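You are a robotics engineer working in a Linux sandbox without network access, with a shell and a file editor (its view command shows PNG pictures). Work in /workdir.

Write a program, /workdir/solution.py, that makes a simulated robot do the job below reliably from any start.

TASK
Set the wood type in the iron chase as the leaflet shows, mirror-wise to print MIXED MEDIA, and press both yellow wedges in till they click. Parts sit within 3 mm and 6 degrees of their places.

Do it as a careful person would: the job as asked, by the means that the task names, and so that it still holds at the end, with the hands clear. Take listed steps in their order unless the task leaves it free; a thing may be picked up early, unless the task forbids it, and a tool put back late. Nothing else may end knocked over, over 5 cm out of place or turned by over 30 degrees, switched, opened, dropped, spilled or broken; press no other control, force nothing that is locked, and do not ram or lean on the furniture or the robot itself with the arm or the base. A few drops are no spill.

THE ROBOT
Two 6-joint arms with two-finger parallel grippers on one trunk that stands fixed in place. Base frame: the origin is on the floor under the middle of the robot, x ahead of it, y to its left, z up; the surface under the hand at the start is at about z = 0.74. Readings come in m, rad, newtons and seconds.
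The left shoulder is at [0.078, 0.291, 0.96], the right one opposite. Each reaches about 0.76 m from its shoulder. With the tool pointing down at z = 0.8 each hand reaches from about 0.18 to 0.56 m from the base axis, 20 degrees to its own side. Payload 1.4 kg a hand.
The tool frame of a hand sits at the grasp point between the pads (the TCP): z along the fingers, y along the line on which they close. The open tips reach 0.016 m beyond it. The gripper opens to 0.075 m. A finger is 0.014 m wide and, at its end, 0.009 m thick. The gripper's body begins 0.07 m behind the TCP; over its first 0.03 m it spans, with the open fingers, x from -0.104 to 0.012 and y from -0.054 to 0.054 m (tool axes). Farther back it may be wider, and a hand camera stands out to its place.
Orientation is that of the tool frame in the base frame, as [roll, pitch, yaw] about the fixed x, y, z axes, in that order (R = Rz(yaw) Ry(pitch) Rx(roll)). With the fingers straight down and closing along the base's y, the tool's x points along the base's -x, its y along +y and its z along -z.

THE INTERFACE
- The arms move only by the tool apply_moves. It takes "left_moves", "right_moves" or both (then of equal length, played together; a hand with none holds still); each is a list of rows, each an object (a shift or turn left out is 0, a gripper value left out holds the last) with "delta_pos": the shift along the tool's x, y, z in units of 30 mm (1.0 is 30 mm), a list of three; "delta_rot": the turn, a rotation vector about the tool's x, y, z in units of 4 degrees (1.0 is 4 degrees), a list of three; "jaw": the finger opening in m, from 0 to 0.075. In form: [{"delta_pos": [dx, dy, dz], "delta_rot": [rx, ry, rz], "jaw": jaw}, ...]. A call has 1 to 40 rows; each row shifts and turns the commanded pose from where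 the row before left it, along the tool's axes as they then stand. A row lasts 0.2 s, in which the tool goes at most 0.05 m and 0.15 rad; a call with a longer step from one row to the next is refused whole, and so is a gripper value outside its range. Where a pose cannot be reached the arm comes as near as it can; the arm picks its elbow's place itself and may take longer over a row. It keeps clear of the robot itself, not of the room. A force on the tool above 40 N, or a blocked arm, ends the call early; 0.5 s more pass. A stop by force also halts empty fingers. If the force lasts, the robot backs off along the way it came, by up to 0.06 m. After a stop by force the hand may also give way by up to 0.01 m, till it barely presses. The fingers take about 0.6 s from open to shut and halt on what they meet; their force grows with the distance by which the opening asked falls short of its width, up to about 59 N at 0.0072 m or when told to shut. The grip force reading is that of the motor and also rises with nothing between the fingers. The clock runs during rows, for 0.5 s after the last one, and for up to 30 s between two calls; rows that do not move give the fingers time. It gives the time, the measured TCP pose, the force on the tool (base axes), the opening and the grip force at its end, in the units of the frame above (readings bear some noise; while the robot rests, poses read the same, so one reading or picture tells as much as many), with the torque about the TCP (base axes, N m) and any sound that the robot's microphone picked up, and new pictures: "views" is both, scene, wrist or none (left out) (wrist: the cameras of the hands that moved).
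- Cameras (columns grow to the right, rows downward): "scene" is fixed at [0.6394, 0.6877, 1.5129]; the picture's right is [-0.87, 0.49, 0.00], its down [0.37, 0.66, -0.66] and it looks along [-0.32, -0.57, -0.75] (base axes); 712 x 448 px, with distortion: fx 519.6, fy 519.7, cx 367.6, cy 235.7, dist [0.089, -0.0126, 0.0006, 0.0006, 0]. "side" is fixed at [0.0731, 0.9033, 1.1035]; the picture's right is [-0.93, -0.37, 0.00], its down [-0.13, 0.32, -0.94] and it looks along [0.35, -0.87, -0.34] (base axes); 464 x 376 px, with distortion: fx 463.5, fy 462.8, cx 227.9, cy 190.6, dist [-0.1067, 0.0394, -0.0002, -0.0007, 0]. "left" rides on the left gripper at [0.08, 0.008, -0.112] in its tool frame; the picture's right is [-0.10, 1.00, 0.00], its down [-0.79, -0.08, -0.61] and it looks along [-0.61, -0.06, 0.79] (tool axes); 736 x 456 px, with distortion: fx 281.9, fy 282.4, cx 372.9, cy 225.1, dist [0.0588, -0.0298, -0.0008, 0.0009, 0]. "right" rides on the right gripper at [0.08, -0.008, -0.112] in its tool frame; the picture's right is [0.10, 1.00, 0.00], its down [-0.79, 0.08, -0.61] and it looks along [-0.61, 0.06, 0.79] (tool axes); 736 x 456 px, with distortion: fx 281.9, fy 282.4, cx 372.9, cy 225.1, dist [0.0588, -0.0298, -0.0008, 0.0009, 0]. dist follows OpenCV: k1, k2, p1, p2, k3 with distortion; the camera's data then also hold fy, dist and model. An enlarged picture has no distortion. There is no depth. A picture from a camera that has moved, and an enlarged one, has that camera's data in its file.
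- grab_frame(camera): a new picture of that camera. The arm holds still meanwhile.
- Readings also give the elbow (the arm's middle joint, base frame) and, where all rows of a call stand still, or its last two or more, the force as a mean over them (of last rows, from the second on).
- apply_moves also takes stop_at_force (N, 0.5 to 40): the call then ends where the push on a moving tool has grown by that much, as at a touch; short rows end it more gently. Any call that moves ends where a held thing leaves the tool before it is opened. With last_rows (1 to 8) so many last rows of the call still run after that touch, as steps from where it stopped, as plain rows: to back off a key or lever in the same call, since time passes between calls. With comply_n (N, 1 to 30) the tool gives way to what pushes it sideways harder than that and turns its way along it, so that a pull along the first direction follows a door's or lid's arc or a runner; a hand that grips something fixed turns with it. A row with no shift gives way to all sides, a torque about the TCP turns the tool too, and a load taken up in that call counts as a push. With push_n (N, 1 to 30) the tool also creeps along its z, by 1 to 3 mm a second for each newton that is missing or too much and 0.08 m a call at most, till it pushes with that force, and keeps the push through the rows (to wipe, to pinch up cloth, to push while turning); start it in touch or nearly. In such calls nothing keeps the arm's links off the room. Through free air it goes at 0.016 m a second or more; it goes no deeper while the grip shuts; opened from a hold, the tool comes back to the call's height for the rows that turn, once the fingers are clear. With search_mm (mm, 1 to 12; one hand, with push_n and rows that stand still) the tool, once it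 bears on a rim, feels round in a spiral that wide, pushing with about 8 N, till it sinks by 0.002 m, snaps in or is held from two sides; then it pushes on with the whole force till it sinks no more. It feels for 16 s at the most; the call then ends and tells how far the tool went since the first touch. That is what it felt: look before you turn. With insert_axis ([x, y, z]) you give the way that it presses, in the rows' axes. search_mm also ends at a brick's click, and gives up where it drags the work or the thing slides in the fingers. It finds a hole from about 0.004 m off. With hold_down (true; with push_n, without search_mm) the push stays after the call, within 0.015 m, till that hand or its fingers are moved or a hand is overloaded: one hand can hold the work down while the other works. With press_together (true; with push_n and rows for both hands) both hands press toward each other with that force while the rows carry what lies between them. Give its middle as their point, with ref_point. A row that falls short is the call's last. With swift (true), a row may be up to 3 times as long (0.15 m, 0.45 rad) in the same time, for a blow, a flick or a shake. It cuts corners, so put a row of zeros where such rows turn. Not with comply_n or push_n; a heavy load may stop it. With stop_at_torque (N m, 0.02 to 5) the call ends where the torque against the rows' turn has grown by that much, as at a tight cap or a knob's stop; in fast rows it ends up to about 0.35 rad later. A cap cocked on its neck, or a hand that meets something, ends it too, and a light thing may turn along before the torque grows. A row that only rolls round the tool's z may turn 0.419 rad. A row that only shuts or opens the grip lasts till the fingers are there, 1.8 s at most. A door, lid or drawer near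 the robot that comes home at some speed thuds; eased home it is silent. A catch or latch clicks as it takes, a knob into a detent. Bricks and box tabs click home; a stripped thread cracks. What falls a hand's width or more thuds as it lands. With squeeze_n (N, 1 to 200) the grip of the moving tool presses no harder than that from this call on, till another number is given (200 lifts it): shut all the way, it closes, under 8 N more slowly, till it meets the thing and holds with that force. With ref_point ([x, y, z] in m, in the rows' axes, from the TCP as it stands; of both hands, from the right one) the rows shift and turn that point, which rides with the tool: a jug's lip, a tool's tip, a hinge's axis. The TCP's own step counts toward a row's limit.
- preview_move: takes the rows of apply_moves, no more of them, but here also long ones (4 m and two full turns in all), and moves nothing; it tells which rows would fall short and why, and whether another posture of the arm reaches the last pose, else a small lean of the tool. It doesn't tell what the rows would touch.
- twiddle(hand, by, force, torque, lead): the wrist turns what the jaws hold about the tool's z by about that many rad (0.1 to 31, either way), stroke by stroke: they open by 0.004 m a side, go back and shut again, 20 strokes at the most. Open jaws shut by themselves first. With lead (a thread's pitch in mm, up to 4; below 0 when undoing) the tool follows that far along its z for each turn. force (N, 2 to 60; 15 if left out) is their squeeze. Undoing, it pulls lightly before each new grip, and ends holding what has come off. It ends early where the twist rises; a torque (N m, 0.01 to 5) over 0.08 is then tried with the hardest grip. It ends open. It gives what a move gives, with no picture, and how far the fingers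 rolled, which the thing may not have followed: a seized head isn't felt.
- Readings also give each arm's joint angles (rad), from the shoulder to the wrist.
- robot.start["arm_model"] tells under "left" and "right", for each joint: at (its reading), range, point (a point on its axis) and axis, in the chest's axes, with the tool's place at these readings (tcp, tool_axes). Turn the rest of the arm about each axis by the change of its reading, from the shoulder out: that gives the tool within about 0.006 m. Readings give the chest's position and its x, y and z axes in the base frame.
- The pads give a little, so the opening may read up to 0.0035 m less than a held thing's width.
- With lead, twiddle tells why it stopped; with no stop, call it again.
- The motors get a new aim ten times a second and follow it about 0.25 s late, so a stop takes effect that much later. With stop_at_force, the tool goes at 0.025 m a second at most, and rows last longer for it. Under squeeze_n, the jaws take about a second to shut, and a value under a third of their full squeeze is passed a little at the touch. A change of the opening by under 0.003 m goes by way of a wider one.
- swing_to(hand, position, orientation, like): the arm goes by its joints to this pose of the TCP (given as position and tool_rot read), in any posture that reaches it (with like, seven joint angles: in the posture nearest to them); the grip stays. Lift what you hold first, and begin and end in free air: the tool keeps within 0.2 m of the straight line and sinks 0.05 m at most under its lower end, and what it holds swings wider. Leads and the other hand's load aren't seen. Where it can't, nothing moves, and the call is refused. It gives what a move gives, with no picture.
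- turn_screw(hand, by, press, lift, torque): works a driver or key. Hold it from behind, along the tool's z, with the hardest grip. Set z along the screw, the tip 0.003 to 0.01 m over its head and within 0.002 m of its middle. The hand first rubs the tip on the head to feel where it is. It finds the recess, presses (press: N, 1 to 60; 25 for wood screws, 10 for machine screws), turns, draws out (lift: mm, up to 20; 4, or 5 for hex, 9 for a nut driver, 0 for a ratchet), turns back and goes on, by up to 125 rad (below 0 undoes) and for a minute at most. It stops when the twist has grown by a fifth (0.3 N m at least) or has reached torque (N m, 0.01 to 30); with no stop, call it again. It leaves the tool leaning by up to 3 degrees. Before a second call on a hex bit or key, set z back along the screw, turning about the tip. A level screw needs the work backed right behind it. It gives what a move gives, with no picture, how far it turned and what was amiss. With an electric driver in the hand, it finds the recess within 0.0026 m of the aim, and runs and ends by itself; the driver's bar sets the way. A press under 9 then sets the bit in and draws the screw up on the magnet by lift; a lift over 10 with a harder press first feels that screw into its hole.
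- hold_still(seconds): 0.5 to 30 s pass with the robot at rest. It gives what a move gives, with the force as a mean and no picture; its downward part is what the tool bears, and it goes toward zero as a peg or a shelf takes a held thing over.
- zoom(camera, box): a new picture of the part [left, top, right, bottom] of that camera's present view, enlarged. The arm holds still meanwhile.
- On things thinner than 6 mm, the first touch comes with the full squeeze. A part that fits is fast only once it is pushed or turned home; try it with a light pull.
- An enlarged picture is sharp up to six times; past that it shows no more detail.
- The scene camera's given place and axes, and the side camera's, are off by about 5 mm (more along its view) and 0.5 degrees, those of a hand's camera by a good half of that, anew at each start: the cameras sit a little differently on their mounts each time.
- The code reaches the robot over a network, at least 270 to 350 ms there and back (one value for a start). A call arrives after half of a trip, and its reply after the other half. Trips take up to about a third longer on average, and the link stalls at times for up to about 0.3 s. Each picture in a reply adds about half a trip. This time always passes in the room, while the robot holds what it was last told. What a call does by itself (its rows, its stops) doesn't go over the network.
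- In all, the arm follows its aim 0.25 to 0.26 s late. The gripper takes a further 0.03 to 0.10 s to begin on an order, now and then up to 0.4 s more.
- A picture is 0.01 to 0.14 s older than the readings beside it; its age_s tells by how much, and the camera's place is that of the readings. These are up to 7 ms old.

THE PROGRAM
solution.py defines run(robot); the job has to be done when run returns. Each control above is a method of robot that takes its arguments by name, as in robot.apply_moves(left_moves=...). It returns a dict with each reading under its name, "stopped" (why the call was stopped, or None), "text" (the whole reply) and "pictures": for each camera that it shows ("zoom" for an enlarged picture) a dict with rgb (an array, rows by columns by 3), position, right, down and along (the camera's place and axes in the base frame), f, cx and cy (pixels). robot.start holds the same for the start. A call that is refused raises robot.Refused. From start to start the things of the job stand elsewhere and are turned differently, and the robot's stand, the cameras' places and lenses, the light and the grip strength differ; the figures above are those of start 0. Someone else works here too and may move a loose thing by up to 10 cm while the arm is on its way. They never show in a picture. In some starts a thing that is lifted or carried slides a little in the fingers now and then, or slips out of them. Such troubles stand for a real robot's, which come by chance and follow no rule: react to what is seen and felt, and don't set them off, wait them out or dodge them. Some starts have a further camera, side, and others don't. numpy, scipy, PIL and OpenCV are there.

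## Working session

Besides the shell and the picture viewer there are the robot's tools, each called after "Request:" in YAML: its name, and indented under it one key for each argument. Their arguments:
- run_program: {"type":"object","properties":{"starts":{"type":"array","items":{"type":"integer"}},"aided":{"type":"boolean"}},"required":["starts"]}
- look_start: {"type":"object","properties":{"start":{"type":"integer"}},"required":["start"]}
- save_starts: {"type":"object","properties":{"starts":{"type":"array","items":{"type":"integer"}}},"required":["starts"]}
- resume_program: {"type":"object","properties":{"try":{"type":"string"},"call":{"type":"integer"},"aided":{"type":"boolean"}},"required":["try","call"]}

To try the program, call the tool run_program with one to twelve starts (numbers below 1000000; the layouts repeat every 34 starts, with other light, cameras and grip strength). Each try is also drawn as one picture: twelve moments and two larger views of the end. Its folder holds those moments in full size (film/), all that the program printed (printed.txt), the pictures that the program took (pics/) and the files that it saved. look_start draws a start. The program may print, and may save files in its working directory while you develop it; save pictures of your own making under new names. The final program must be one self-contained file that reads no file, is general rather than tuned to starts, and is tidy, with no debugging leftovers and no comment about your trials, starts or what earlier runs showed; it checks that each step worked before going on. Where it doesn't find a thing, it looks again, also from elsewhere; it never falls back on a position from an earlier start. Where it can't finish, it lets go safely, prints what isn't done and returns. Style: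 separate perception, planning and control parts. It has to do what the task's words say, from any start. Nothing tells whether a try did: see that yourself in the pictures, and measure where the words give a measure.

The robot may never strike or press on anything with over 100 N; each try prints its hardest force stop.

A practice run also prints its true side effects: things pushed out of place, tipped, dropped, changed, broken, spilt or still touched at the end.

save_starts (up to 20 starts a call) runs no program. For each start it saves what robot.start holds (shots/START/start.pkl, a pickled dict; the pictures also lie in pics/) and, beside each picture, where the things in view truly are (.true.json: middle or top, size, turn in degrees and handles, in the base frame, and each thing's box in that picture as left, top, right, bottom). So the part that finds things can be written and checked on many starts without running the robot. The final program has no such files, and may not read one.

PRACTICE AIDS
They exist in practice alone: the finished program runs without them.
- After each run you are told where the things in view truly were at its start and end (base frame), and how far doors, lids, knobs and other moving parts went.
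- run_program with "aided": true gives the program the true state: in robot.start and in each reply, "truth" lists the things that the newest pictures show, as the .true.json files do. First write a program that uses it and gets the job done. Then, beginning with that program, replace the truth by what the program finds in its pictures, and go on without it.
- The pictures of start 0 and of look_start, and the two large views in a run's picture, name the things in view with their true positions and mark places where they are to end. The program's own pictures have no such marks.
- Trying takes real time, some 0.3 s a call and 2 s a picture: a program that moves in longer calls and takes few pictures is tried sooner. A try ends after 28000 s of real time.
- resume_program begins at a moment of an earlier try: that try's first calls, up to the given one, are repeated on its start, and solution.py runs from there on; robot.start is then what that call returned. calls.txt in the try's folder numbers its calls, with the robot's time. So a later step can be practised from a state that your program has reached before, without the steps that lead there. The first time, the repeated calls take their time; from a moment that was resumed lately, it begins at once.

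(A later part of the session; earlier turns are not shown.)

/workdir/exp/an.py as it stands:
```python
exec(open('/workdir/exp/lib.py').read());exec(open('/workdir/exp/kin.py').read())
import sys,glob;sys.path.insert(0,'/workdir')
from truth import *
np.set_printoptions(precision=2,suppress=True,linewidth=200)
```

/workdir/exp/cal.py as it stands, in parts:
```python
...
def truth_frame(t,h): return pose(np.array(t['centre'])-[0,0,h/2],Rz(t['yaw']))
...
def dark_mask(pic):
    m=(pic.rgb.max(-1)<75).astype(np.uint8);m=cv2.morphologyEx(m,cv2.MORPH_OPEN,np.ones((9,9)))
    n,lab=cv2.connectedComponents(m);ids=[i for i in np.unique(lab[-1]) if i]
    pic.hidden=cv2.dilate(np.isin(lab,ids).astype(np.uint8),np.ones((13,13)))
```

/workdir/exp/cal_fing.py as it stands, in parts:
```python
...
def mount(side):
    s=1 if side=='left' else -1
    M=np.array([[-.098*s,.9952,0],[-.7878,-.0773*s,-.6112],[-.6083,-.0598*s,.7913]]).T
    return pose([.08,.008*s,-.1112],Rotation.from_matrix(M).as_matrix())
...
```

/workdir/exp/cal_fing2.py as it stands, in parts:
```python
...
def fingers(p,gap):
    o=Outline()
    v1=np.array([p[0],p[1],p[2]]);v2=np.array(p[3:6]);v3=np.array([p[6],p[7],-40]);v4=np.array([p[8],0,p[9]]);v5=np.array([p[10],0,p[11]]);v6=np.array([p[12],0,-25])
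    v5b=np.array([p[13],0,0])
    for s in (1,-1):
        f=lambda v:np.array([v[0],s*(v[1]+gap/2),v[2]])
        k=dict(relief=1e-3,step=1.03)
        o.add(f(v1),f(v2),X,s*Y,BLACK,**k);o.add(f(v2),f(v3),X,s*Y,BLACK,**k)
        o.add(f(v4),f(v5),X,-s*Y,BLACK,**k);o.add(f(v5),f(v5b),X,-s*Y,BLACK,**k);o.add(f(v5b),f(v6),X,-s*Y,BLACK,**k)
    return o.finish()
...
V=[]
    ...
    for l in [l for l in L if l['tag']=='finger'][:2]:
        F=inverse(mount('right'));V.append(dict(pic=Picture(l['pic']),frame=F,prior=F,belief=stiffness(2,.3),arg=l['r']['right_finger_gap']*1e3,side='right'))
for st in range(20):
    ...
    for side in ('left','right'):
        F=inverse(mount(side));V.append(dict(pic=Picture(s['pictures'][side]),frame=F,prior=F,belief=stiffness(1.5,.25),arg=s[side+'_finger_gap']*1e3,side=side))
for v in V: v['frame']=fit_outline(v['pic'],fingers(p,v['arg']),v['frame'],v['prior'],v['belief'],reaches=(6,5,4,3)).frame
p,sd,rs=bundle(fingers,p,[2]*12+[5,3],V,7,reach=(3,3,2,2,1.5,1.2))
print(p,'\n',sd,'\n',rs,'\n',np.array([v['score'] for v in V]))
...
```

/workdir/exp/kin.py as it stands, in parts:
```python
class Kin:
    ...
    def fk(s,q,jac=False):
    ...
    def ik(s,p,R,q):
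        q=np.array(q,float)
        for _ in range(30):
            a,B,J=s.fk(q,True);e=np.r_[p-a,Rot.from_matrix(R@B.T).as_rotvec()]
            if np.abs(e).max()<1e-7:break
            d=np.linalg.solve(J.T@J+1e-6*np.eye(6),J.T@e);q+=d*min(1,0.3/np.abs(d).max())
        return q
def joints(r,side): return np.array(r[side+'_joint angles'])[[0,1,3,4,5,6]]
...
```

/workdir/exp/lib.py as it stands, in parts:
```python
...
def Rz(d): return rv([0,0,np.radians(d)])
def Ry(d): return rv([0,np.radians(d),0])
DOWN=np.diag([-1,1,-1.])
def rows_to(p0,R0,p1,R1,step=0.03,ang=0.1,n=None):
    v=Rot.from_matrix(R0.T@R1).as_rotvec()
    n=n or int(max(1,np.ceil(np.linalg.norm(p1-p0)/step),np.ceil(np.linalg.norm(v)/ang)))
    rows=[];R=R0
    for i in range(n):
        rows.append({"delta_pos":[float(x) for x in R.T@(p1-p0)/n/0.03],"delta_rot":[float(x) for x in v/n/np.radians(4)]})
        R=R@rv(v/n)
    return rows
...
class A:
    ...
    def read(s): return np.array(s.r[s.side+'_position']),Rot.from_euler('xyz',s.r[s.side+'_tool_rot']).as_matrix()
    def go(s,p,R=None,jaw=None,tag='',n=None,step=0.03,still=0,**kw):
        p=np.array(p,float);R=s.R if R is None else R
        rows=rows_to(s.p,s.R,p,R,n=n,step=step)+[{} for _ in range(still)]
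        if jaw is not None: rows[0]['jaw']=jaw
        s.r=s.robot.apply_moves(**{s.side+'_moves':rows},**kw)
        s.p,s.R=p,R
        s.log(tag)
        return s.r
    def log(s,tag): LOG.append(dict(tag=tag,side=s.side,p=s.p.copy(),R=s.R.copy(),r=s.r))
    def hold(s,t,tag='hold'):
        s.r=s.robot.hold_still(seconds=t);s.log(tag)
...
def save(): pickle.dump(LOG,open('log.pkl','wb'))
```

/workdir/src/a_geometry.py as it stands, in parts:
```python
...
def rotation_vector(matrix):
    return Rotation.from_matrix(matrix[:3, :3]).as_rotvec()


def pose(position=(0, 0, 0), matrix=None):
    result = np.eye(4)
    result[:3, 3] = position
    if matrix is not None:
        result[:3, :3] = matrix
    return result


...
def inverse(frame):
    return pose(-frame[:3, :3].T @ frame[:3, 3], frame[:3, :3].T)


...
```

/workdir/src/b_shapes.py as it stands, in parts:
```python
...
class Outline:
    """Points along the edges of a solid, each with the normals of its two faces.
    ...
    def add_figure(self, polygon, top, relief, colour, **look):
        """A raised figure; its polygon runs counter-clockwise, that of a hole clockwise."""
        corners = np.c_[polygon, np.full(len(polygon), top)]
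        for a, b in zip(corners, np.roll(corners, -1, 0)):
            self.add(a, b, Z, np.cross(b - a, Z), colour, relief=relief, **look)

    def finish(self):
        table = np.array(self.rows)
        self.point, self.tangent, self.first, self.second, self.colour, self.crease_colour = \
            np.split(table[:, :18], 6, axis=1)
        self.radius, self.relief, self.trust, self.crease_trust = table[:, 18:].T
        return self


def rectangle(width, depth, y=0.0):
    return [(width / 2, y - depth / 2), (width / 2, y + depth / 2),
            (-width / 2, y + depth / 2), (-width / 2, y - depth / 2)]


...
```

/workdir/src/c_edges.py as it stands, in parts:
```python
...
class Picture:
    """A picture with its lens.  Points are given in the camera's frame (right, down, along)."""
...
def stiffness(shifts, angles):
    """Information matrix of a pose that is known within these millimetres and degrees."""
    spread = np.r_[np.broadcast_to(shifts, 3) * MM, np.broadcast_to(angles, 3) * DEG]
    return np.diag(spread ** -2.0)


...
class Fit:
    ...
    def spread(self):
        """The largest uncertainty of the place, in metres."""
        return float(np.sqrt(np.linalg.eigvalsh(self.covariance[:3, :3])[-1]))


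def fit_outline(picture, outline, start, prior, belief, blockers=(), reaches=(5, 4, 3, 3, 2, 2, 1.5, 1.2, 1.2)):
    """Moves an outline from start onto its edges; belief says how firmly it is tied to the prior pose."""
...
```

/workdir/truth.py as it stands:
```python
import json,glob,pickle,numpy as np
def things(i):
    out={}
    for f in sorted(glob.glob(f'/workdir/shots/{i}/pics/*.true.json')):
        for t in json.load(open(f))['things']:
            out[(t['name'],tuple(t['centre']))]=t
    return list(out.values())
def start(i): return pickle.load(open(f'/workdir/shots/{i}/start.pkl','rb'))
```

View /workdir/pics/a.png

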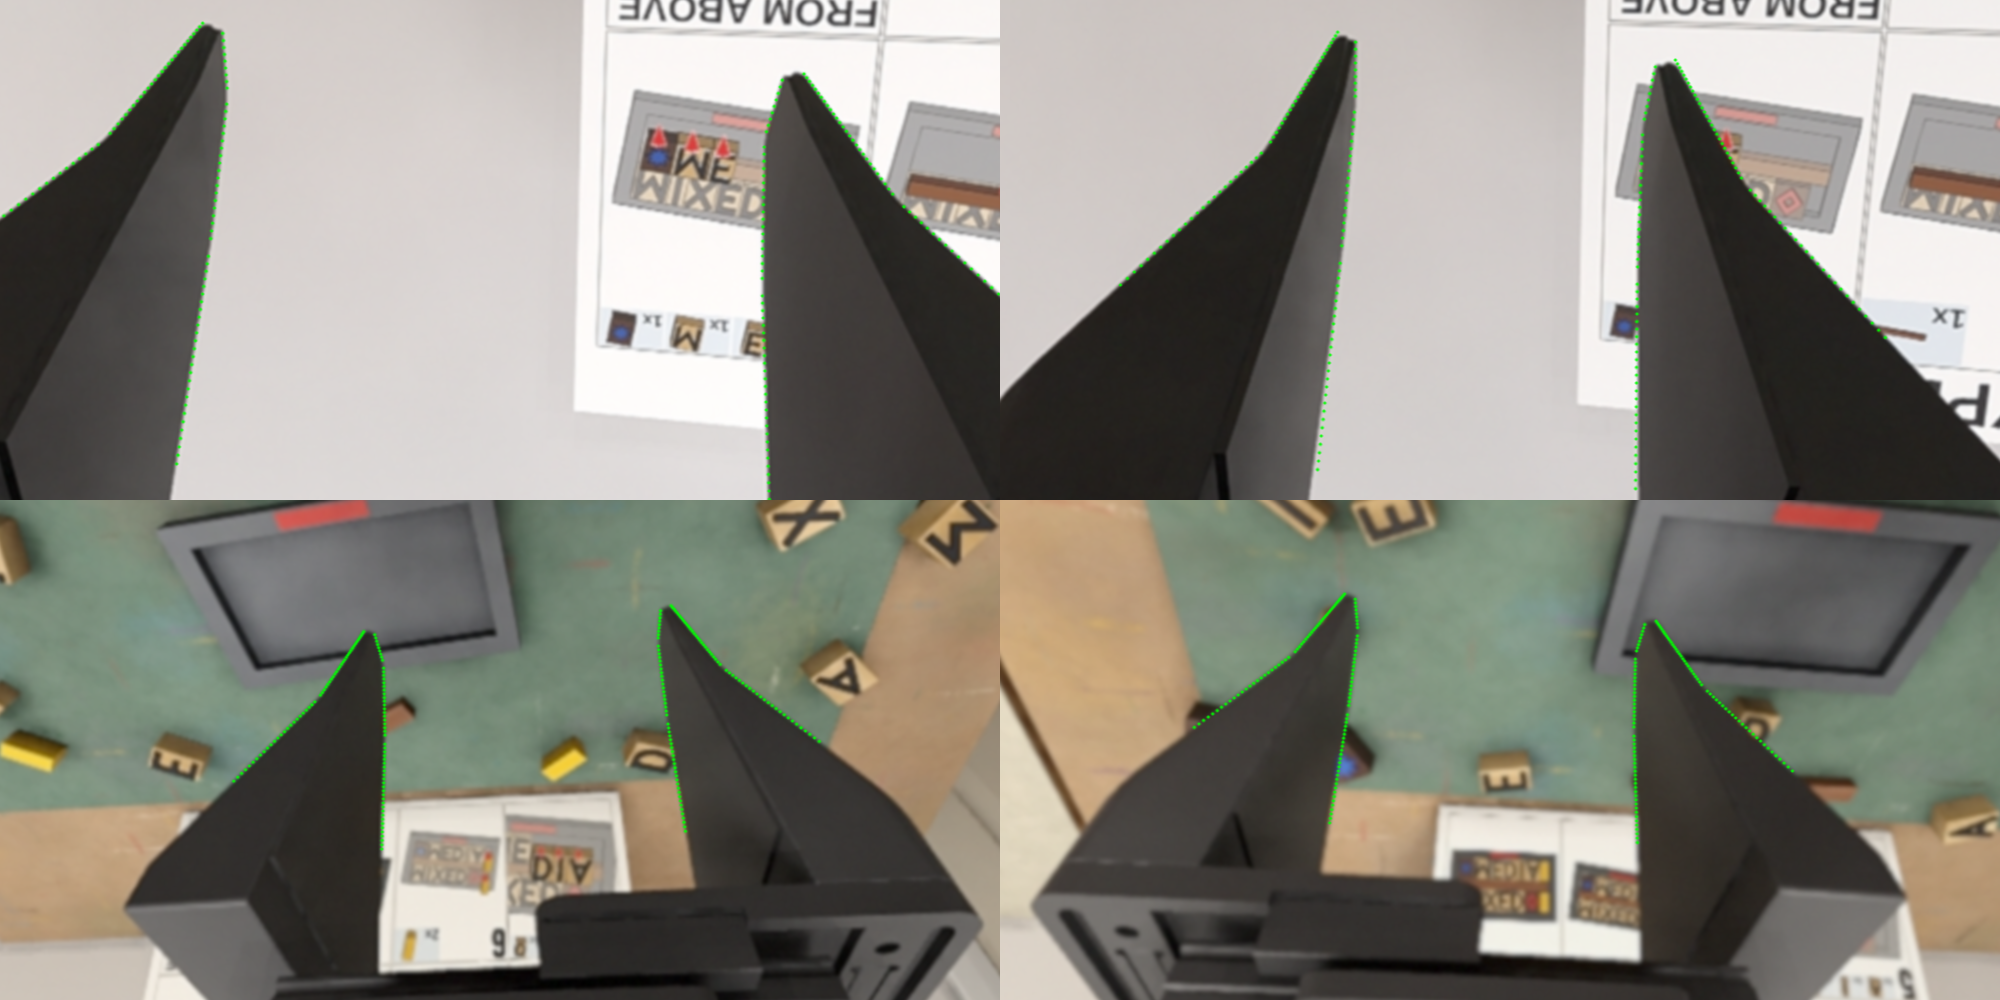

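```bash
cd /workdir; sed -i 's/v4=np.array(\[p\[8\],0,p\[9\]\]);v5=np.array(\[p\[10\],0,p\[11\]\]);v6=np.array(\[p\[12\],0,-25\])/v4=np.array([p[8],p[14],p[9]]);v5=np.array([p[10],p[15],p[11]]);v6=np.array([p[12],p[16],-25])/; s/v5b=np.array(\[p\[13\],0,0\])/v5b=np.array([p[13],p[17],0])/; s/^p=\[6.5.*/p=[6.5,2,15.7,7.9,6.3,-14,9.4,15.4,6,15.7,-5,16,-34,-18,0,0,1,0.5]/; s/\[2\]\*12+\[5,3\]/[1,1,.3]+[2]*6+[.3,2,.3,5,3,.3,.5,2,1]/; s/stiffness(1.5,.25)/stiffness(2.7,.3)/; s/stiffness(2,.3)/stiffness(2.7,.3)/' exp/cal_fing2.py; cat >> exp/cal_fing2.py <<'EOF'
pickle.dump({(st,side):inverse(V[4+2*st+i]['frame']) for st in range(20) for i,side in enumerate(('left','right'))},open('exp/mounts.pkl','wb'))
EOF
python3 exp/cal_fing2.py
cat > exp/errmodel.py <<'EOF'
__name__='x'
exec(open('/workdir/exp/cal_fing.py').read())
MT=pickle.load(open('exp/mounts.pkl','rb'))
def chase():
    W,D,w,d,mw,md,my,fl,mz=220,131.1,188.85,100.2,60,11,-58.15,4.5,17.3
    o=Outline()
    for k in range(4):
        R=Rz(90*k);a,b,c,e=(W/2,D/2,w/2,d/2) if k%2==0 else (D/2,W/2,d/2,w/2)
        o.add(R@[a,-b,16],R@[a,b,16],Z,R@X,IRON,BRIGHT,crease_trust=1,trust=.6,step=4.1)
        o.add(R@[c,-e,16],R@[c,e,16],Z,-R@X,BRIGHT,BRIGHT,crease_trust=1,trust=.3,step=4.1)
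    o.add_figure(rectangle(mw,md,my),mz,0.01,RED,step=2.1)
    return o.finish()
o=chase()
from scipy.optimize import least_squares
for st in (0,6):
    s=start(st);K=Kin(s['arm_model']['left'],np.array([0,0,.96]))
    t=[t for t in things(st) if 'chase' in t['name']][0];F=truth_frame(t,.016)
    D=[]
    for s_,l,G in pickle.load(open('exp/chase_fits.pkl','rb')):
        if s_!=st: continue
        pic=Picture(l['pic']);dark_mask(pic);f=fit_outline(pic,o,G,G,stiffness(30,8))
        if f.spread()>.0012: continue
        true=F@inverse(f.frame)@inverse(MT[st,'left']);read=pic.told@inverse(mount('left'))
        q=K.ik(read[:3,3],read[:3,:3],joints(l['r'],'left'));qt=K.ik(true[:3,3],true[:3,:3],q)
        print(st,q,(true[:3,3]-read[:3,3])*1e3,np.degrees(rotation_vector(true@inverse(read))),np.degrees(qt-q))
        D.append((q,true))
    def res(x):
        out=[]
        for q,true in D:
            p,R=K.fk(q+x[:6]);T=pose(p,R)
            out+=[(true[:3,3]-p)*1e3,np.degrees(rotation_vector(true@inverse(T)))*3]
        return np.concatenate(out)
    r=least_squares(res,np.zeros(6));print(np.degrees(r.x));print(r.fun.reshape(-1,6)/[1,1,1,3,3,3])
EOF
python3 exp/errmodel.py
```

```text
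[  6.75   2.06  15.7    6.9    6.9  -12.23   7.21  18.14   6.12  15.53  -4.38  15.47 -40.11 -17.71  -0.12  -0.26   1.24  -0.3 ] 
 [0.4  0.17 0.3  0.42 0.16 0.31 0.49 0.39 1.99 0.24 0.42 0.23 0.57 0.49 0.11 0.11 0.12 0.11] 
 [0.09 0.12 0.1  0.16 0.1  0.1  0.1  0.15 0.11 0.11 0.12 0.11 0.09 0.11 0.11 0.14 0.13 0.09 0.09 0.11 0.14 0.13 0.09 0.12 0.09 0.08 0.1  0.12 0.16 0.09 0.11 0.09 0.09 0.09 0.09 0.09 0.12 0.09 0.12
 0.1  0.14 0.09 0.07 0.11] 
 [0.99 0.97 0.97 0.92 0.97 0.96 0.97 0.89 0.98 0.96 0.98 0.98 0.98 0.95 0.97 0.87 0.97 0.97 0.98 0.93 0.95 0.92 0.97 0.95 0.98 0.98 0.97 0.93 0.89 0.98 0.97 0.95 0.97 0.98 0.97 0.96 0.93 0.99 0.93
 0.95 0.94 0.93 1.   0.91]
left [-0.31  0.1  -0.31  0.07  0.02  0.02] [2.56 1.87 2.93 0.16 0.07 0.08]
right [ 0.08 -0.76  0.12  0.05  0.01  0.02] [2.56 2.13 3.27 0.16 0.1  0.09]
[ 1.05 -0.82 -0.15  0.27 -0.07 -0.11]
[ 1.33 -0.87 -0.49  0.21 -0.07 -0.17]
[-1.33 -1.44  3.66  0.15 -0.09  0.09]
[-0.69 -1.5   2.54  0.12 -0.24  0.08]
[ 1.13 -1.   -0.19  0.28 -0.06 -0.14]
[-1.25 -1.65  3.57  0.13 -0.08  0.02]
0 [0.5  0.96 0.64 1.47 1.57 0.5 ] [1.83 6.95 0.93] [0.27 2.31 1.72] [-1.21  4.42 -8.35  6.09 -0.82  0.55]
0 [0.5  0.97 0.63 1.47 1.57 0.49] [1.56 7.03 0.85] [0.27 2.3  1.69] [-1.2   4.25 -8.02  5.92 -0.82  0.54]
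0 [0.64 0.38 1.79 0.49 1.9  0.56] [ 1.06  9.51 -5.3 ] [-0.03  3.26  0.68] [-1.97  1.33 -1.64  2.85 -2.31 -0.31]
0 [ 0.71  0.65  1.23  1.06  1.73 -0.08] [ 0.83 10.33 -0.6 ] [0.71 2.76 1.57] [-1.59  1.51 -2.49  3.59 -1.21  0.2 ]
0 [ 0.85  0.61  1.37  1.    1.74 -0.72] [ 1.37 11.99 -2.14] [1.26 2.51 1.66] [-1.63  1.09 -1.48  3.03 -1.02  0.17]
0 [ 0.71  0.63  1.51  0.8   1.73 -0.79] [-1.32  8.44 -1.26] [1.06 2.39 1.32] [-1.03  1.14 -1.9   3.33 -0.66  0.43]
0 [ 0.79  0.53  1.76  0.68  1.73 -0.7 ] [ 0.67 11.5  -1.57] [1.18 2.62 1.55] [-1.73  1.02 -1.47  3.13 -1.01 -0.04]
0 [ 0.65  0.35  1.93  0.47  1.44 -0.93] [-1.51  9.06 -4.18] [0.94 3.14 1.  ] [-1.42  1.29 -1.67  3.46 -1.19  0.01]
0 [ 0.95  0.35  1.79  0.86  1.76 -1.41] [ 2.82 12.59 -2.75] [1.63 2.31 1.66] [-1.88  0.95 -1.16  2.88 -0.9  -0.11]
0 [0.43 0.37 1.68 0.88 1.67 1.19] [-0.76  3.18 -1.  ] [0.48 3.01 1.35] [-0.69  2.13 -3.03  3.92 -0.66  0.8 ]
0 [0.4  0.16 1.98 0.77 1.67 1.68] [-0.87  3.25 -1.29] [0.25 2.84 1.29] [-0.76  1.75 -2.29  3.33 -0.72  0.69]
[-1.38  1.06 -1.44  2.73 -1.03  0.31]
[[ 4.24 -3.25  1.85  0.1  -0.26  0.07]
 [ 3.97 -3.19  1.75  0.09 -0.27  0.05]
 [ 0.63  0.87 -1.52 -0.53  0.82 -0.5 ]
 [ 1.21  0.49  1.27  0.05  0.31  0.07]
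 [ 0.59  2.18  0.02  0.24  0.19  0.1 ]
 [-0.97 -1.39  1.62  0.4  -0.06 -0.19]
 [ 0.68  2.87  0.46  0.3   0.23 -0.  ]
 [-1.54  0.96 -1.1   0.36  0.58 -0.31]
 [ 1.49  3.98 -0.4   0.41  0.1   0.09]
 [ 0.61 -4.36 -0.06  0.51  0.46 -0.16]
 [ 0.34 -3.31 -0.38  0.37  0.29 -0.2 ]]
6 [0.45 0.94 0.67 1.54 1.57 0.45] [-4.62 -0.98  1.43] [-0.82 -1.77 -1.43] [ 0.48 -4.89  8.33 -5.39  0.03 -0.95]
6 [0.59 0.34 1.82 0.48 1.88 0.51] [-5.52 -0.52  3.92] [ 0.14 -1.14 -1.52] [ 0.67 -1.98  2.19 -1.44  0.24 -1.16]
6 [ 0.81  0.56  1.42  0.99  1.74 -0.76] [-3.88 -3.34  1.32] [-0.61 -1.05 -1.37] [ 0.84 -1.52  2.2  -1.94  0.25 -0.58]
6 [ 0.9   0.29  1.85  0.85  1.75 -1.47] [-3.96 -4.95  3.42] [-0.6  -0.62 -1.38] [ 1.   -0.98  0.61 -0.56  0.05 -0.41]
[ 0.72 -1.46  1.72 -1.34  0.15 -0.93]
[[-2.81  3.1  -2.1  -0.49 -0.71  0.21]
 [-1.02  1.66  1.15  0.12 -0.16 -0.1 ]
 [-0.53 -0.62 -1.6  -0.15 -0.19  0.23]
 [-0.15 -3.16  1.67 -0.06  0.18  0.21]]
```

```bash
cd /workdir; cat exp/lib.py exp/kin.py > solution.py; cat >> solution.py <<'EOF'
def run(robot):
    a=A(robot,'left');b=A(robot,'right')
    b.go([0.27,-0.36,0.97],DOWN)
    K=Kin(robot.start['arm_model']['left'],np.array([0,0,.96]))
    rng=np.random.default_rng(0)
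    a.go([0.33,0.17,0.93],Rz(-60)@DOWN,tag='go')
    for p,R in (([0.41,0.07,0.83],Rz(-90)@DOWN),([0.52,0.08,0.83],Rz(-90)@Ry(-15)@DOWN)):
        a.go(p,R,tag='go');a.hold(.5)
        q0=K.ik(a.p,a.R,joints(a.r,'left'))
        S=np.array([1,1,1,1,1,1])
        for d in (1.5,2,1.5,1,.5,0,-.5,-1,-1.5,-2,-2.2,-2.4,2,2.1,2.2,-2):
            q=q0+np.radians(d)*np.array([1,-1,1,1,1,1])
            a.go(*K.fk(q),tag='j',n=1)
            if d in (-2.4,2.2): a.hold(1)
        for i in range(8):
            q=q0+np.radians(rng.uniform(-2,2,6))
            a.go(*K.fk(q),tag='r',n=2,still=i%2)
    r=robot.swing_to(hand='left',position=[0.40,0.1,0.9],orientation=[np.pi,0,np.pi/2]);print(r['text'])
    a.r=r;a.p=np.array([0.40,0.1,0.9]);a.R=Rot.from_euler('xyz',[np.pi,0,np.pi/2]).as_matrix();a.log('swing')
    a.go(a.p+[0,0,.03],tag='after');a.go(a.p-[0,0,.03],tag='after')
    # limits
    for name,p,R in (('reach',[.66,.3,.8],Rz(-90)@DOWN),('reachp',[.76,.3,.8],Ry(-30)@DOWN),('near',[.15,.3,.8],DOWN),('near2',[.15,.1,.79],Rz(-45)@DOWN)):
        rows=rows_to(a.p,a.R,np.array(p),R,n=40)
        r=robot.preview_move(left_moves=rows);print(name,{k:v for k,v in r.items() if k!='text'},r['text'])
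    save()
EOF
```

```text
(no output)
```

Request:
run_program:
  starts: [0,6,9]
  aided: true

```text
start 0: the program ran to its end; ended at 86 s after 65 calls; force stops 0; side effects: none; picture: runs/008_start0/film.png
truly, at the start (base frame, m): iron chase middle [0.386, 0.06, 0.754], turned -84.0 degrees; letter m block middle [0.368, 0.458, 0.755], turned -37.0 degrees; letter i block middle [0.256, -0.009, 0.752], turned 72.0 degrees; letter x block middle [0.349, 0.359, 0.758], turned -149.0 degrees; letter e block middle [0.34, -0.17, 0.758], turned -106.0 degrees; letter d block middle [0.267, 0.359, 0.755], turned 93.0 degrees; red diamond block middle [0.326, -0.253, 0.758], turned 75.0 degrees; blue star block middle [0.4, -0.32, 0.758], turned 39.0 degrees; letter m block middle [0.276, 0.228, 0.757], turned -39.0 degrees; letter e block middle [0.533, -0.123, 0.758], turned -31.0 degrees; letter d block middle [0.554, 0.283, 0.758], turned -19.0 degrees; letter i block middle [0.468, -0.251, 0.758], turned -148.0 degrees; letter a block middle [0.48, 0.419, 0.758], turned -44.0 degrees; spacing bar middle [0.54, -0.001, 0.752], turned -61.0 degrees; yellow wedge middle [0.557, 0.207, 0.756], turned 40.0 degrees; yellow wedge middle [0.516, -0.241, 0.756], turned 146.0 degrees
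truly, at the end (base frame, m): iron chase middle [0.386, 0.06, 0.754], turned -84.0 degrees; letter m block middle [0.368, 0.458, 0.755], turned -37.0 degrees; letter i block middle [0.256, -0.009, 0.752], turned 72.0 degrees; letter x block middle [0.349, 0.359, 0.758], turned -149.0 degrees; letter e block middle [0.34, -0.17, 0.758], turned -106.0 degrees; letter d block middle [0.267, 0.359, 0.755], turned 93.0 degrees; red diamond block middle [0.326, -0.253, 0.758], turned 75.0 degrees; blue star block middle [0.4, -0.32, 0.758], turned 39.0 degrees; letter m block middle [0.276, 0.228, 0.757], turned -39.0 degrees; letter e block middle [0.533, -0.123, 0.758], turned -31.0 degrees; letter d block middle [0.554, 0.283, 0.758], turned -19.0 degrees; letter i block middle [0.468, -0.251, 0.758], turned -148.0 degrees; letter a block middle [0.48, 0.419, 0.758], turned -44.0 degrees; spacing bar middle [0.54, -0.001, 0.752], turned -61.0 degrees; yellow wedge middle [0.557, 0.207, 0.756], turned 40.0 degrees; yellow wedge middle [0.516, -0.241, 0.756], turned 146.0 degrees
 0.754], 'size': [0.22, 0.131, 0.016], 'yaw': -84.0, 'tilt': 0, 'foot_top_z': [0.746, 0.762]}, {'name': 'letter m block', 'centre': [0.368, 0.458, 0.755], 'size': [0.036, 0.04, 0.023], 'yaw': -37.0, 'tilt': 8, 'foot_top_z': [0.74, 0.771]}, {'name': 'letter i block', 'centre': [0.256, -0.009, 0.752], 'size': [0.017, 0.04, 0.023], 'yaw': 72.0, 'tilt': 0, 'foot_top_z': [0.74, 0.763]}, {'name': 'letter x block', 'centre': [0.349, 0.359, 0.758], 'size': [0.03, 0.04, 0.023], 'yaw': -149.0, 'tilt': 0, 'foot_top_z': [0.746, 0.769]}, {'name': 'letter e block', 'centre': [0.34, -0.17, 0.758], 'size': [0.025, 0.04, 0.023], 'yaw': -106.0, 'tilt': 0, 'foot_top_z': [0.746, 0.769]}, {'name': 'letter d block',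 'centre': [0.267, 0.359, 0.755], 'size': [0.028, 0.04, 0.023], 'yaw': 93.0, 'tilt': 11, 'foot_top_z': [0.74, 0.77]}, {'name': 'red diamond block', 'centre': [0.326, -0.253, 0.758], 'size': [0.034, 0.04, 0.023], 'yaw': 75.0, 'tilt': 0, 'foot_top_z': [0.746, 0.769]}, {'name': 'blue star block', 'centre': [0.4, -0.32, 0.758], 'size': [0.031, 0.04, 0.023], 'yaw': 39.0, 'tilt': 0, 'foot_top_z': [0.746, 0.769]}, {'name': 'letter m block', 'centre': [0.276, 0.228, 0.757], 'size': [0.036, 0.04, 0.023], 'yaw': -39.0, 'tilt': 12, 'foot_top_z': [0.74, 0.773]}, {'name': 'letter e block', 'centre': [0.533, -0.123, 0.758], 'size': [0.025, 0.04, 0.023], 'yaw': -31.0, 'tilt': 0, 'foot_top_z': [0.746, 0.769]}, {'name': 'letter d block', 'centre': [0.554, 0.283, 0.758], 'size': [0.028, 0.04, 0.023], 'yaw': -19.0, 'tilt': 0, 'foot_top_z': [0.746, 0.769]}, {'name': 'letter i block', 'centre': [0.468, -0.251, 0.758], 'size': [0.017, 0.04, 0.023], 'yaw': -148.0, 'tilt': 0, 'foot_top_z': [0.746, 0.769]}, {'name': 'letter a block', 'centre': [0.48, 0.419, 0.758], 'size': [0.033, 0.04, 0.023], 'yaw': -44.0, 'tilt': 0, 'foot_top_z': [0.746, 0.769]}, {'name': 'spacing bar', 'centre': [0.54, -0.001, 0.752], 'size': [0.186, 0.018, 0.013], 'yaw': -61.0, 'tilt': 0, 'foot_top_z': [0.746, 0.759]}, {'name': 'yellow wedge', 'centre': [0.557, 0.207, 0.756], 'size': [0.016, 0.038, 0.021], 'yaw': 40.0, 'tilt': 0, 'foot_top_z': [0.746, 0.767]}, {'name': 'yellow wedge', 'centre': [0.516, -0.241, 0.756], 'size': [0.016, 0.038, 0.021], 'yaw': 146.0, 'tilt': 0, 'foot_top_z': [0.746, 0.767]}], 'pictures': {}} left hand would fall short: row 30, 31, 32, 33, 34, 35, 36, 37, 38, 39, 40 (row 30: the arm would meet the robot's body; short by 0.007 m and 0.017 rad; no clear posture reaches the last pose from here)

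start 6: the program ran to its end; ended at 79 s after 65 calls; force stops 0; side effects: none; picture: runs/008_start6/film.png
truly, at the start (base frame, m): iron chase middle [0.429, 0.0, 0.754], turned -90.0 degrees; letter m block middle [0.38, 0.36, 0.758], turned -118.0 degrees; letter i block middle [0.621, -0.05, 0.758], turned -108.0 degrees; letter x block middle [0.331, -0.043, 0.758], turned -9.0 degrees; letter e block middle [0.529, -0.122, 0.758], turned -86.0 degrees; letter d block middle [0.453, 0.248, 0.758], turned 7.0 degrees; red diamond block middle [0.348, -0.313, 0.758], turned 148.0 degrees; blue star block middle [0.586, -0.142, 0.758], turned -164.0 degrees; letter m block middle [0.333, 0.182, 0.758], turned 130.0 degrees; letter e block middle [0.519, -0.221, 0.758], turned -93.0 degrees; letter d block middle [0.54, 0.32, 0.758], turned 16.0 degrees; letter i block middle [0.545, -0.352, 0.758], turned -103.0 degrees; letter a block middle [0.602, 0.295, 0.758], turned -42.0 degrees; spacing bar middle [0.574, -0.001, 0.752], turned -88.0 degrees; yellow wedge middle [0.532, 0.025, 0.756], turned 25.0 degrees; yellow wedge middle [0.563, -0.299, 0.756], turned -70.0 degrees
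truly, at the end (base frame, m): iron chase middle [0.429, 0.0, 0.754], turned -90.0 degrees; letter m block middle [0.38, 0.36, 0.758], turned -118.0 degrees; letter i block middle [0.621, -0.05, 0.758], turned -108.0 degrees; letter x block middle [0.331, -0.043, 0.758], turned -9.0 degrees; letter e block middle [0.529, -0.122, 0.758], turned -86.0 degrees; letter d block middle [0.453, 0.248, 0.758], turned 7.0 degrees; red diamond block middle [0.348, -0.313, 0.758], turned 148.0 degrees; blue star block middle [0.586, -0.142, 0.758], turned -164.0 degrees; letter m block middle [0.333, 0.182, 0.758], turned 130.0 degrees; letter e block middle [0.519, -0.221, 0.758], turned -93.0 degrees; letter d block middle [0.54, 0.32, 0.758], turned 16.0 degrees; letter i block middle [0.545, -0.352, 0.758], turned -103.0 degrees; letter a block middle [0.602, 0.295, 0.758], turned -42.0 degrees; spacing bar middle [0.574, -0.001, 0.752], turned -88.0 degrees; yellow wedge middle [0.532, 0.025, 0.756], turned 25.0 degrees; yellow wedge middle [0.563, -0.299, 0.756], turned -70.0 degrees
, 'size': [0.22, 0.131, 0.016], 'yaw': -90.0, 'tilt': 0, 'foot_top_z': [0.746, 0.762]}, {'name': 'letter m block', 'centre': [0.38, 0.36, 0.758], 'size': [0.036, 0.04, 0.023], 'yaw': -118.0, 'tilt': 0, 'foot_top_z': [0.746, 0.769]}, {'name': 'letter i block', 'centre': [0.621, -0.05, 0.758], 'size': [0.017, 0.04, 0.023], 'yaw': -108.0, 'tilt': 0, 'foot_top_z': [0.746, 0.769]}, {'name': 'letter x block', 'centre': [0.331, -0.043, 0.758], 'size': [0.03, 0.04, 0.023], 'yaw': -9.0, 'tilt': 0, 'foot_top_z': [0.746, 0.769]}, {'name': 'letter e block', 'centre': [0.529, -0.122, 0.758], 'size': [0.025, 0.04, 0.023], 'yaw': -86.0, 'tilt': 0, 'foot_top_z': [0.746, 0.769]}, {'name': 'letter d block', 'centre':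 [0.453, 0.248, 0.758], 'size': [0.028, 0.04, 0.023], 'yaw': 7.0, 'tilt': 0, 'foot_top_z': [0.746, 0.769]}, {'name': 'red diamond block', 'centre': [0.348, -0.313, 0.758], 'size': [0.034, 0.04, 0.023], 'yaw': 148.0, 'tilt': 0, 'foot_top_z': [0.746, 0.769]}, {'name': 'blue star block', 'centre': [0.586, -0.142, 0.758], 'size': [0.031, 0.04, 0.023], 'yaw': -164.0, 'tilt': 0, 'foot_top_z': [0.746, 0.769]}, {'name': 'letter m block', 'centre': [0.333, 0.182, 0.758], 'size': [0.036, 0.04, 0.023], 'yaw': 130.0, 'tilt': 0, 'foot_top_z': [0.746, 0.769]}, {'name': 'letter e block', 'centre': [0.519, -0.221, 0.758], 'size': [0.025, 0.04, 0.023], 'yaw': -93.0, 'tilt': 0, 'foot_top_z': [0.746, 0.769]}, {'name': 'letter d block', 'centre': [0.54, 0.32, 0.758], 'size': [0.028, 0.04, 0.023], 'yaw': 16.0, 'tilt': 0, 'foot_top_z': [0.746, 0.769]}, {'name': 'letter i block', 'centre': [0.545, -0.352, 0.758], 'size': [0.017, 0.04, 0.023], 'yaw': -103.0, 'tilt': 0, 'foot_top_z': [0.746, 0.769]}, {'name': 'letter a block', 'centre': [0.602, 0.295, 0.758], 'size': [0.033, 0.04, 0.023], 'yaw': -42.0, 'tilt': 0, 'foot_top_z': [0.746, 0.769]}, {'name': 'spacing bar', 'centre': [0.574, -0.001, 0.752], 'size': [0.186, 0.018, 0.013], 'yaw': -88.0, 'tilt': 0, 'foot_top_z': [0.746, 0.759]}, {'name': 'yellow wedge', 'centre': [0.532, 0.025, 0.756], 'size': [0.016, 0.038, 0.021], 'yaw': 25.0, 'tilt': 0, 'foot_top_z': [0.746, 0.767]}, {'name': 'yellow wedge', 'centre': [0.563, -0.299, 0.756], 'size': [0.016, 0.038, 0.021], 'yaw': -70.0, 'tilt': 0, 'foot_top_z': [0.746, 0.767]}], 'pictures': {}} left hand would fall short: row 30, 31, 32, 33, 34, 35, 36, 37, 38, 39, 40 (row 30: the arm would meet the robot's body; short by 0.006 m and 0.017 rad; no clear posture reaches the last pose from here)

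start 9: the program ran to its end; ended at 84 s after 65 calls; force stops 0; side effects: none; picture: runs/008_start9/film.png
truly, at the start (base frame, m): iron chase middle [0.332, -0.05, 0.754], turned -90.0 degrees; letter m block middle [0.212, 0.201, 0.755], turned 93.0 degrees; letter i block middle [0.393, -0.251, 0.758], turned 22.0 degrees; letter x block middle [0.35, 0.18, 0.758], turned -33.0 degrees; letter e block middle [0.222, -0.269, 0.756], turned 33.0 degrees; letter d block middle [0.299, 0.254, 0.758], turned 4.0 degrees; red diamond block middle [0.499, -0.356, 0.758], turned -27.0 degrees; blue star block middle [0.29, -0.453, 0.756], turned -43.0 degrees; letter m block middle [0.234, 0.101, 0.758], turned -178.0 degrees; letter e block middle [0.236, -0.349, 0.758], turned -52.0 degrees; letter d block middle [0.27, 0.171, 0.758], turned -105.0 degrees; letter i block middle [0.209, -0.188, 0.752], turned -67.0 degrees; letter a block middle [0.506, 0.12, 0.758], turned -122.0 degrees; spacing bar middle [0.467, -0.013, 0.752], turned -83.0 degrees; yellow wedge middle [0.504, 0.238, 0.756], turned -167.0 degrees; yellow wedge middle [0.487, -0.251, 0.756], turned 97.0 degrees
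truly, at the end (base frame, m): iron chase middle [0.332, -0.05, 0.754], turned -90.0 degrees; letter m block middle [0.212, 0.201, 0.755], turned 93.0 degrees; letter i block middle [0.393, -0.251, 0.758], turned 22.0 degrees; letter x block middle [0.35, 0.18, 0.758], turned -33.0 degrees; letter e block middle [0.222, -0.269, 0.756], turned 33.0 degrees; letter d block middle [0.299, 0.254, 0.758], turned 4.0 degrees; red diamond block middle [0.499, -0.356, 0.758], turned -27.0 degrees; blue star block middle [0.29, -0.453, 0.756], turned -43.0 degrees; letter m block middle [0.234, 0.101, 0.758], turned -178.0 degrees; letter e block middle [0.236, -0.349, 0.758], turned -52.0 degrees; letter d block middle [0.27, 0.171, 0.758], turned -105.0 degrees; letter i block middle [0.209, -0.188, 0.752], turned -67.0 degrees; letter a block middle [0.506, 0.12, 0.758], turned -122.0 degrees; spacing bar middle [0.467, -0.013, 0.752], turned -83.0 degrees; yellow wedge middle [0.504, 0.238, 0.756], turned -167.0 degrees; yellow wedge middle [0.487, -0.251, 0.756], turned 97.0 degrees
54], 'size': [0.22, 0.131, 0.016], 'yaw': -90.0, 'tilt': 0, 'foot_top_z': [0.746, 0.762]}, {'name': 'letter m block', 'centre': [0.212, 0.201, 0.755], 'size': [0.036, 0.04, 0.023], 'yaw': 93.0, 'tilt': 10, 'foot_top_z': [0.74, 0.769]}, {'name': 'letter i block', 'centre': [0.393, -0.251, 0.758], 'size': [0.017, 0.04, 0.023], 'yaw': 22.0, 'tilt': 0, 'foot_top_z': [0.746, 0.769]}, {'name': 'letter x block', 'centre': [0.35, 0.18, 0.758], 'size': [0.03, 0.04, 0.023], 'yaw': -33.0, 'tilt': 0, 'foot_top_z': [0.746, 0.769]}, {'name': 'letter e block', 'centre': [0.222, -0.269, 0.756], 'size': [0.025, 0.04, 0.023], 'yaw': 33.0, 'tilt': 13, 'foot_top_z': [0.74, 0.772]}, {'name': 'letter d block', 'centre':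 [0.299, 0.254, 0.758], 'size': [0.028, 0.04, 0.023], 'yaw': 4.0, 'tilt': 0, 'foot_top_z': [0.746, 0.769]}, {'name': 'red diamond block', 'centre': [0.499, -0.356, 0.758], 'size': [0.034, 0.04, 0.023], 'yaw': -27.0, 'tilt': 0, 'foot_top_z': [0.746, 0.769]}, {'name': 'blue star block', 'centre': [0.29, -0.453, 0.756], 'size': [0.031, 0.04, 0.023], 'yaw': -43.0, 'tilt': 10, 'foot_top_z': [0.74, 0.771]}, {'name': 'letter m block', 'centre': [0.234, 0.101, 0.758], 'size': [0.036, 0.04, 0.023], 'yaw': -178.0, 'tilt': 0, 'foot_top_z': [0.746, 0.769]}, {'name': 'letter e block', 'centre': [0.236, -0.349, 0.758], 'size': [0.025, 0.04, 0.023], 'yaw': -52.0, 'tilt': 0, 'foot_top_z': [0.746, 0.769]}, {'name': 'letter d block', 'centre': [0.27, 0.171, 0.758], 'size': [0.028, 0.04, 0.023], 'yaw': -105.0, 'tilt': 0, 'foot_top_z': [0.746, 0.769]}, {'name': 'letter i block', 'centre': [0.209, -0.188, 0.752], 'size': [0.017, 0.04, 0.023], 'yaw': -67.0, 'tilt': 0, 'foot_top_z': [0.74, 0.763]}, {'name': 'letter a block', 'centre': [0.506, 0.12, 0.758], 'size': [0.033, 0.04, 0.023], 'yaw': -122.0, 'tilt': 0, 'foot_top_z': [0.746, 0.769]}, {'name': 'spacing bar', 'centre': [0.467, -0.013, 0.752], 'size': [0.186, 0.018, 0.013], 'yaw': -83.0, 'tilt': 0, 'foot_top_z': [0.746, 0.759]}, {'name': 'yellow wedge', 'centre': [0.504, 0.238, 0.756], 'size': [0.016, 0.038, 0.021], 'yaw': -167.0, 'tilt': 0, 'foot_top_z': [0.746, 0.767]}, {'name': 'yellow wedge', 'centre': [0.487, -0.251, 0.756], 'size': [0.016, 0.038, 0.021], 'yaw': 97.0, 'tilt': 0, 'foot_top_z': [0.746, 0.767]}], 'pictures': {}} left hand would fall short: row 30, 31, 32, 33, 34, 35, 36, 37, 38, 39, 40 (row 30: the arm would meet the robot's body; short by 0.006 m and 0.017 rad; no clear posture reaches the last pose from here)
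```

```bash
cd /workdir; grep -o "left hand would.*" runs/008_start0/printed.txt | sed 's/\(row 3[0-9]*,\|[0-9][0-9], \)//g' | cut -c1-260 | awk 'NR%1==0' | sed "s/'.*//" | head -5; grep -E "^left_(pos|tool|joint)" runs/008_start0/printed.txt; python3 - <<'EOF'
exec(open('/workdir/exp/an.py').read())
for st in (0,6,9):
  s=start(st);K=Kin(s['arm_model']['left'],np.array([0,0,.96]))
  L=pickle.load(open(f'runs/008_start{st}/log.pkl','rb'))[1:]
  qp=None;ql=[]
  for i,l in enumerate(L):
    q=joints(l['r'],'left');qc=K.ik(l['p'],l['R'],q)
    fl='!' if 'out of' in l['r']['text'] else ''
    if (st==0 and (i<29 or i>56)) or fl: print(l['tag'],fl,'dq',np.degrees(q-(q if qp is None else qp)),'lag',np.degrees(qc-q))
    if qp is not None and l['tag'] in 'jr': ql.append((np.degrees(q-qp),np.degrees(qc-q),i>28))
    qp=q
  d,lag,h=map(np.array,zip(*ql))
  for hh in (0,1):
    print(st,hh,'up',np.array([lag[(d[:,j]>.3)&(h==hh),j].mean() for j in range(6)]),'down',np.array([lag[(d[:,j]<-.3)&(h==hh),j].mean() for j in range(6)]),'sd',np.array([lag[(d[:,j]<-.3)&(h==hh),j].std() for j in range(6)]))
EOF
```

```text
left hand would fall short
left hand would fall short
left hand would fall short
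left hand would fall short
left_position: [0.4012, 0.099, 0.8995]
left_tool_rot: [-3.133, 0.01, 1.564]
left_joint angles: [0.618, 0.607, 0.0, 1.351, 1.185, 1.557, -0.96]
go  dq [0. 0. 0. 0. 0. 0.] lag [ 0.13  0.68  0.17 -0.06 -0.18 -0.56]
go  dq [  8.02  29.22 -20.63  -7.91  -0.17 -22.  ] lag [ 0.24  0.78 -0.61 -0.07 -0.01 -0.44]
hold  dq [ 0.    0.   -0.11  0.    0.    0.  ] lag [ 0.24  0.78 -0.49 -0.07 -0.01 -0.44]
j  dq [1.38 0.   0.8  0.86 0.8  0.69] lag [ 0.36 -0.72  0.2   0.57  0.69  0.37]
j  dq [ 0.52 -0.4   0.4   0.52  0.46  0.4 ] lag [ 0.34 -0.82  0.3   0.55  0.73  0.47]
j  dq [-0.11  0.    0.   -0.11  0.    0.  ] lag [-0.04 -0.32 -0.2   0.16  0.23 -0.03]
j  dq [-0.29  0.    0.   -0.4  -0.06 -0.06] lag [-0.25  0.18 -0.7   0.07 -0.21 -0.47]
j  dq [-0.4   0.   -0.29 -0.29 -0.4  -0.4 ] lag [-0.35  0.68 -0.91 -0.15 -0.31 -0.57]
j  dq [-0.52  0.57 -1.09 -0.57 -0.4  -0.8 ] lag [-0.34  0.61 -0.32 -0.07 -0.41 -0.27]
j  dq [-0.52  0.34 -0.11 -0.23 -0.52 -0.4 ] lag [-0.32  0.76 -0.71 -0.35 -0.39 -0.37]
j  dq [-0.46  0.69 -0.8  -0.4  -0.52 -0.4 ] lag [-0.36  0.57 -0.4  -0.44 -0.38 -0.46]
j  dq [-0.4   0.52 -0.57 -0.4  -0.4  -0.4 ] lag [-0.46  0.56 -0.33 -0.54 -0.48 -0.56]
j  dq [-0.63  0.29 -0.11 -0.69 -0.46 -0.63] lag [-0.33  0.77 -0.72 -0.36 -0.52 -0.43]
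j  dq [-0.29  0.29 -0.52 -0.4  -0.52 -0.17] lag [-0.25  0.69 -0.4  -0.15 -0.2  -0.46]
j  dq [ 0.    0.29 -0.17 -0.11  0.    0.  ] lag [-0.45  0.6  -0.43 -0.24 -0.4  -0.66]
hold  dq [0. 0. 0. 0. 0. 0.] lag [-0.45  0.6  -0.43 -0.24 -0.4  -0.66]
j  dq [ 3.61 -2.98  3.9   3.44  3.5   3.27] lag [ 0.34 -0.82  0.07  0.72  0.5   0.47]
j  dq [ 0.11 -0.23  0.17  0.57 -0.11  0.  ] lag [ 0.33 -0.69  0.    0.25  0.72  0.57]
j  dq [0. 0. 0. 0. 0. 0.] lag [ 0.43 -0.79  0.1   0.35  0.82  0.67]
hold  dq [0.06 0.   0.   0.   0.   0.11] lag [ 0.37 -0.79  0.1   0.35  0.82  0.56]
j  dq [-3.55  2.81 -4.01 -3.27 -3.21 -3.38] lag [-0.27  0.6  -0.09 -0.59 -0.18 -0.26]
r  dq [ 2.06 -1.26 -0.17 -0.11  2.35  2.98] lag [ 0.21 -1.06  0.25 -0.4   0.73  0.41]
r  dq [-0.11  0.06  2.18  2.69  0.06 -2.86] lag [ 0.2   0.72  0.08  0.58  0.68 -0.36]
r  dq [ 0.92 -1.09  0.63 -1.89  0.34  1.49] lag [ 0.29 -0.97  0.2  -0.57  0.53  0.3 ]
r  dq [-1.6   0.   -1.72 -0.8   0.    0.4 ] lag [-0.34  0.58 -0.89  0.03 -0.24  0.32]
r  dq [ 0.52  0.11  2.81  2.98 -0.34  0.  ] lag [0.41 0.31 0.18 0.47 0.16 0.34]
r  dq [ 0.4  -0.11 -3.21 -0.29 -0.17 -0.74] lag [ 0.3   0.45 -0.06 -0.28 -0.31 -0.28]
r  dq [-0.4   1.49  3.04 -1.6  -0.11 -0.06] lag [-0.11  0.96  0.1  -0.13 -0.01 -0.18]
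r  dq [ 0.29 -0.4  -1.32  1.49 -0.97  0.46] lag [ 0.04 -0.84 -0.75  0.51 -0.41  0.57]
swing  dq [  8.31 -26.81  32.31   0.29  11.23   7.1 ] lag [ 0.25 -0.42  0.58 -0.23  0.79  0.67]
after  dq [ 0.   -0.57 -4.13  5.39  0.    0.11] lag [ 0.25 -0.54 -1.04  0.82  0.79  0.55]
after  dq [ 0.    0.17  4.53 -5.5   0.    0.  ] lag [ 0.25 -0.02  0.18 -0.12  0.79  0.55]
0 0 up [0.32 0.68 0.16 0.52 0.64 0.42] down [-0.32 -0.9  -0.41 -0.28 -0.31 -0.4 ] sd [0.09 0.1  0.27 0.24 0.19 0.11]
0 1 up [0.31 0.68 0.01 0.38 0.5  0.34] down [-0.36 -0.76 -0.18 -0.04 -0.42 -0.44] sd [0.09 0.42 0.42 0.12 0.12 0.14]
6 0 up [0.35 0.74 0.33 0.39 0.52 0.39] down [-0.21 -1.04 -0.36 -0.28 -0.48 -0.27] sd [0.07 0.18 0.38 0.26 0.09 0.15]
6 1 up [ 0.32  0.7  -0.19  0.56  0.34  0.3 ] down [-0.18 -0.61 -0.44 -0.19 -0.39 -0.33] sd [0.06 0.29 0.62 0.19 0.06 0.1 ]
9 0 up [0.3  0.81 0.32 0.29 0.41 0.36] down [-0.3  -1.29 -0.69 -0.13 -0.35 -0.39] sd [0.06 0.15 0.31 0.28 0.15 0.11]
9 1 up [ 0.31  0.86 -0.19  0.41  0.22  0.32] down [-0.22 -0.52 -1.04  0.24 -0.46 -0.3 ] sd [0.06 0.63 0.42 0.14 0.11 0.08]
```

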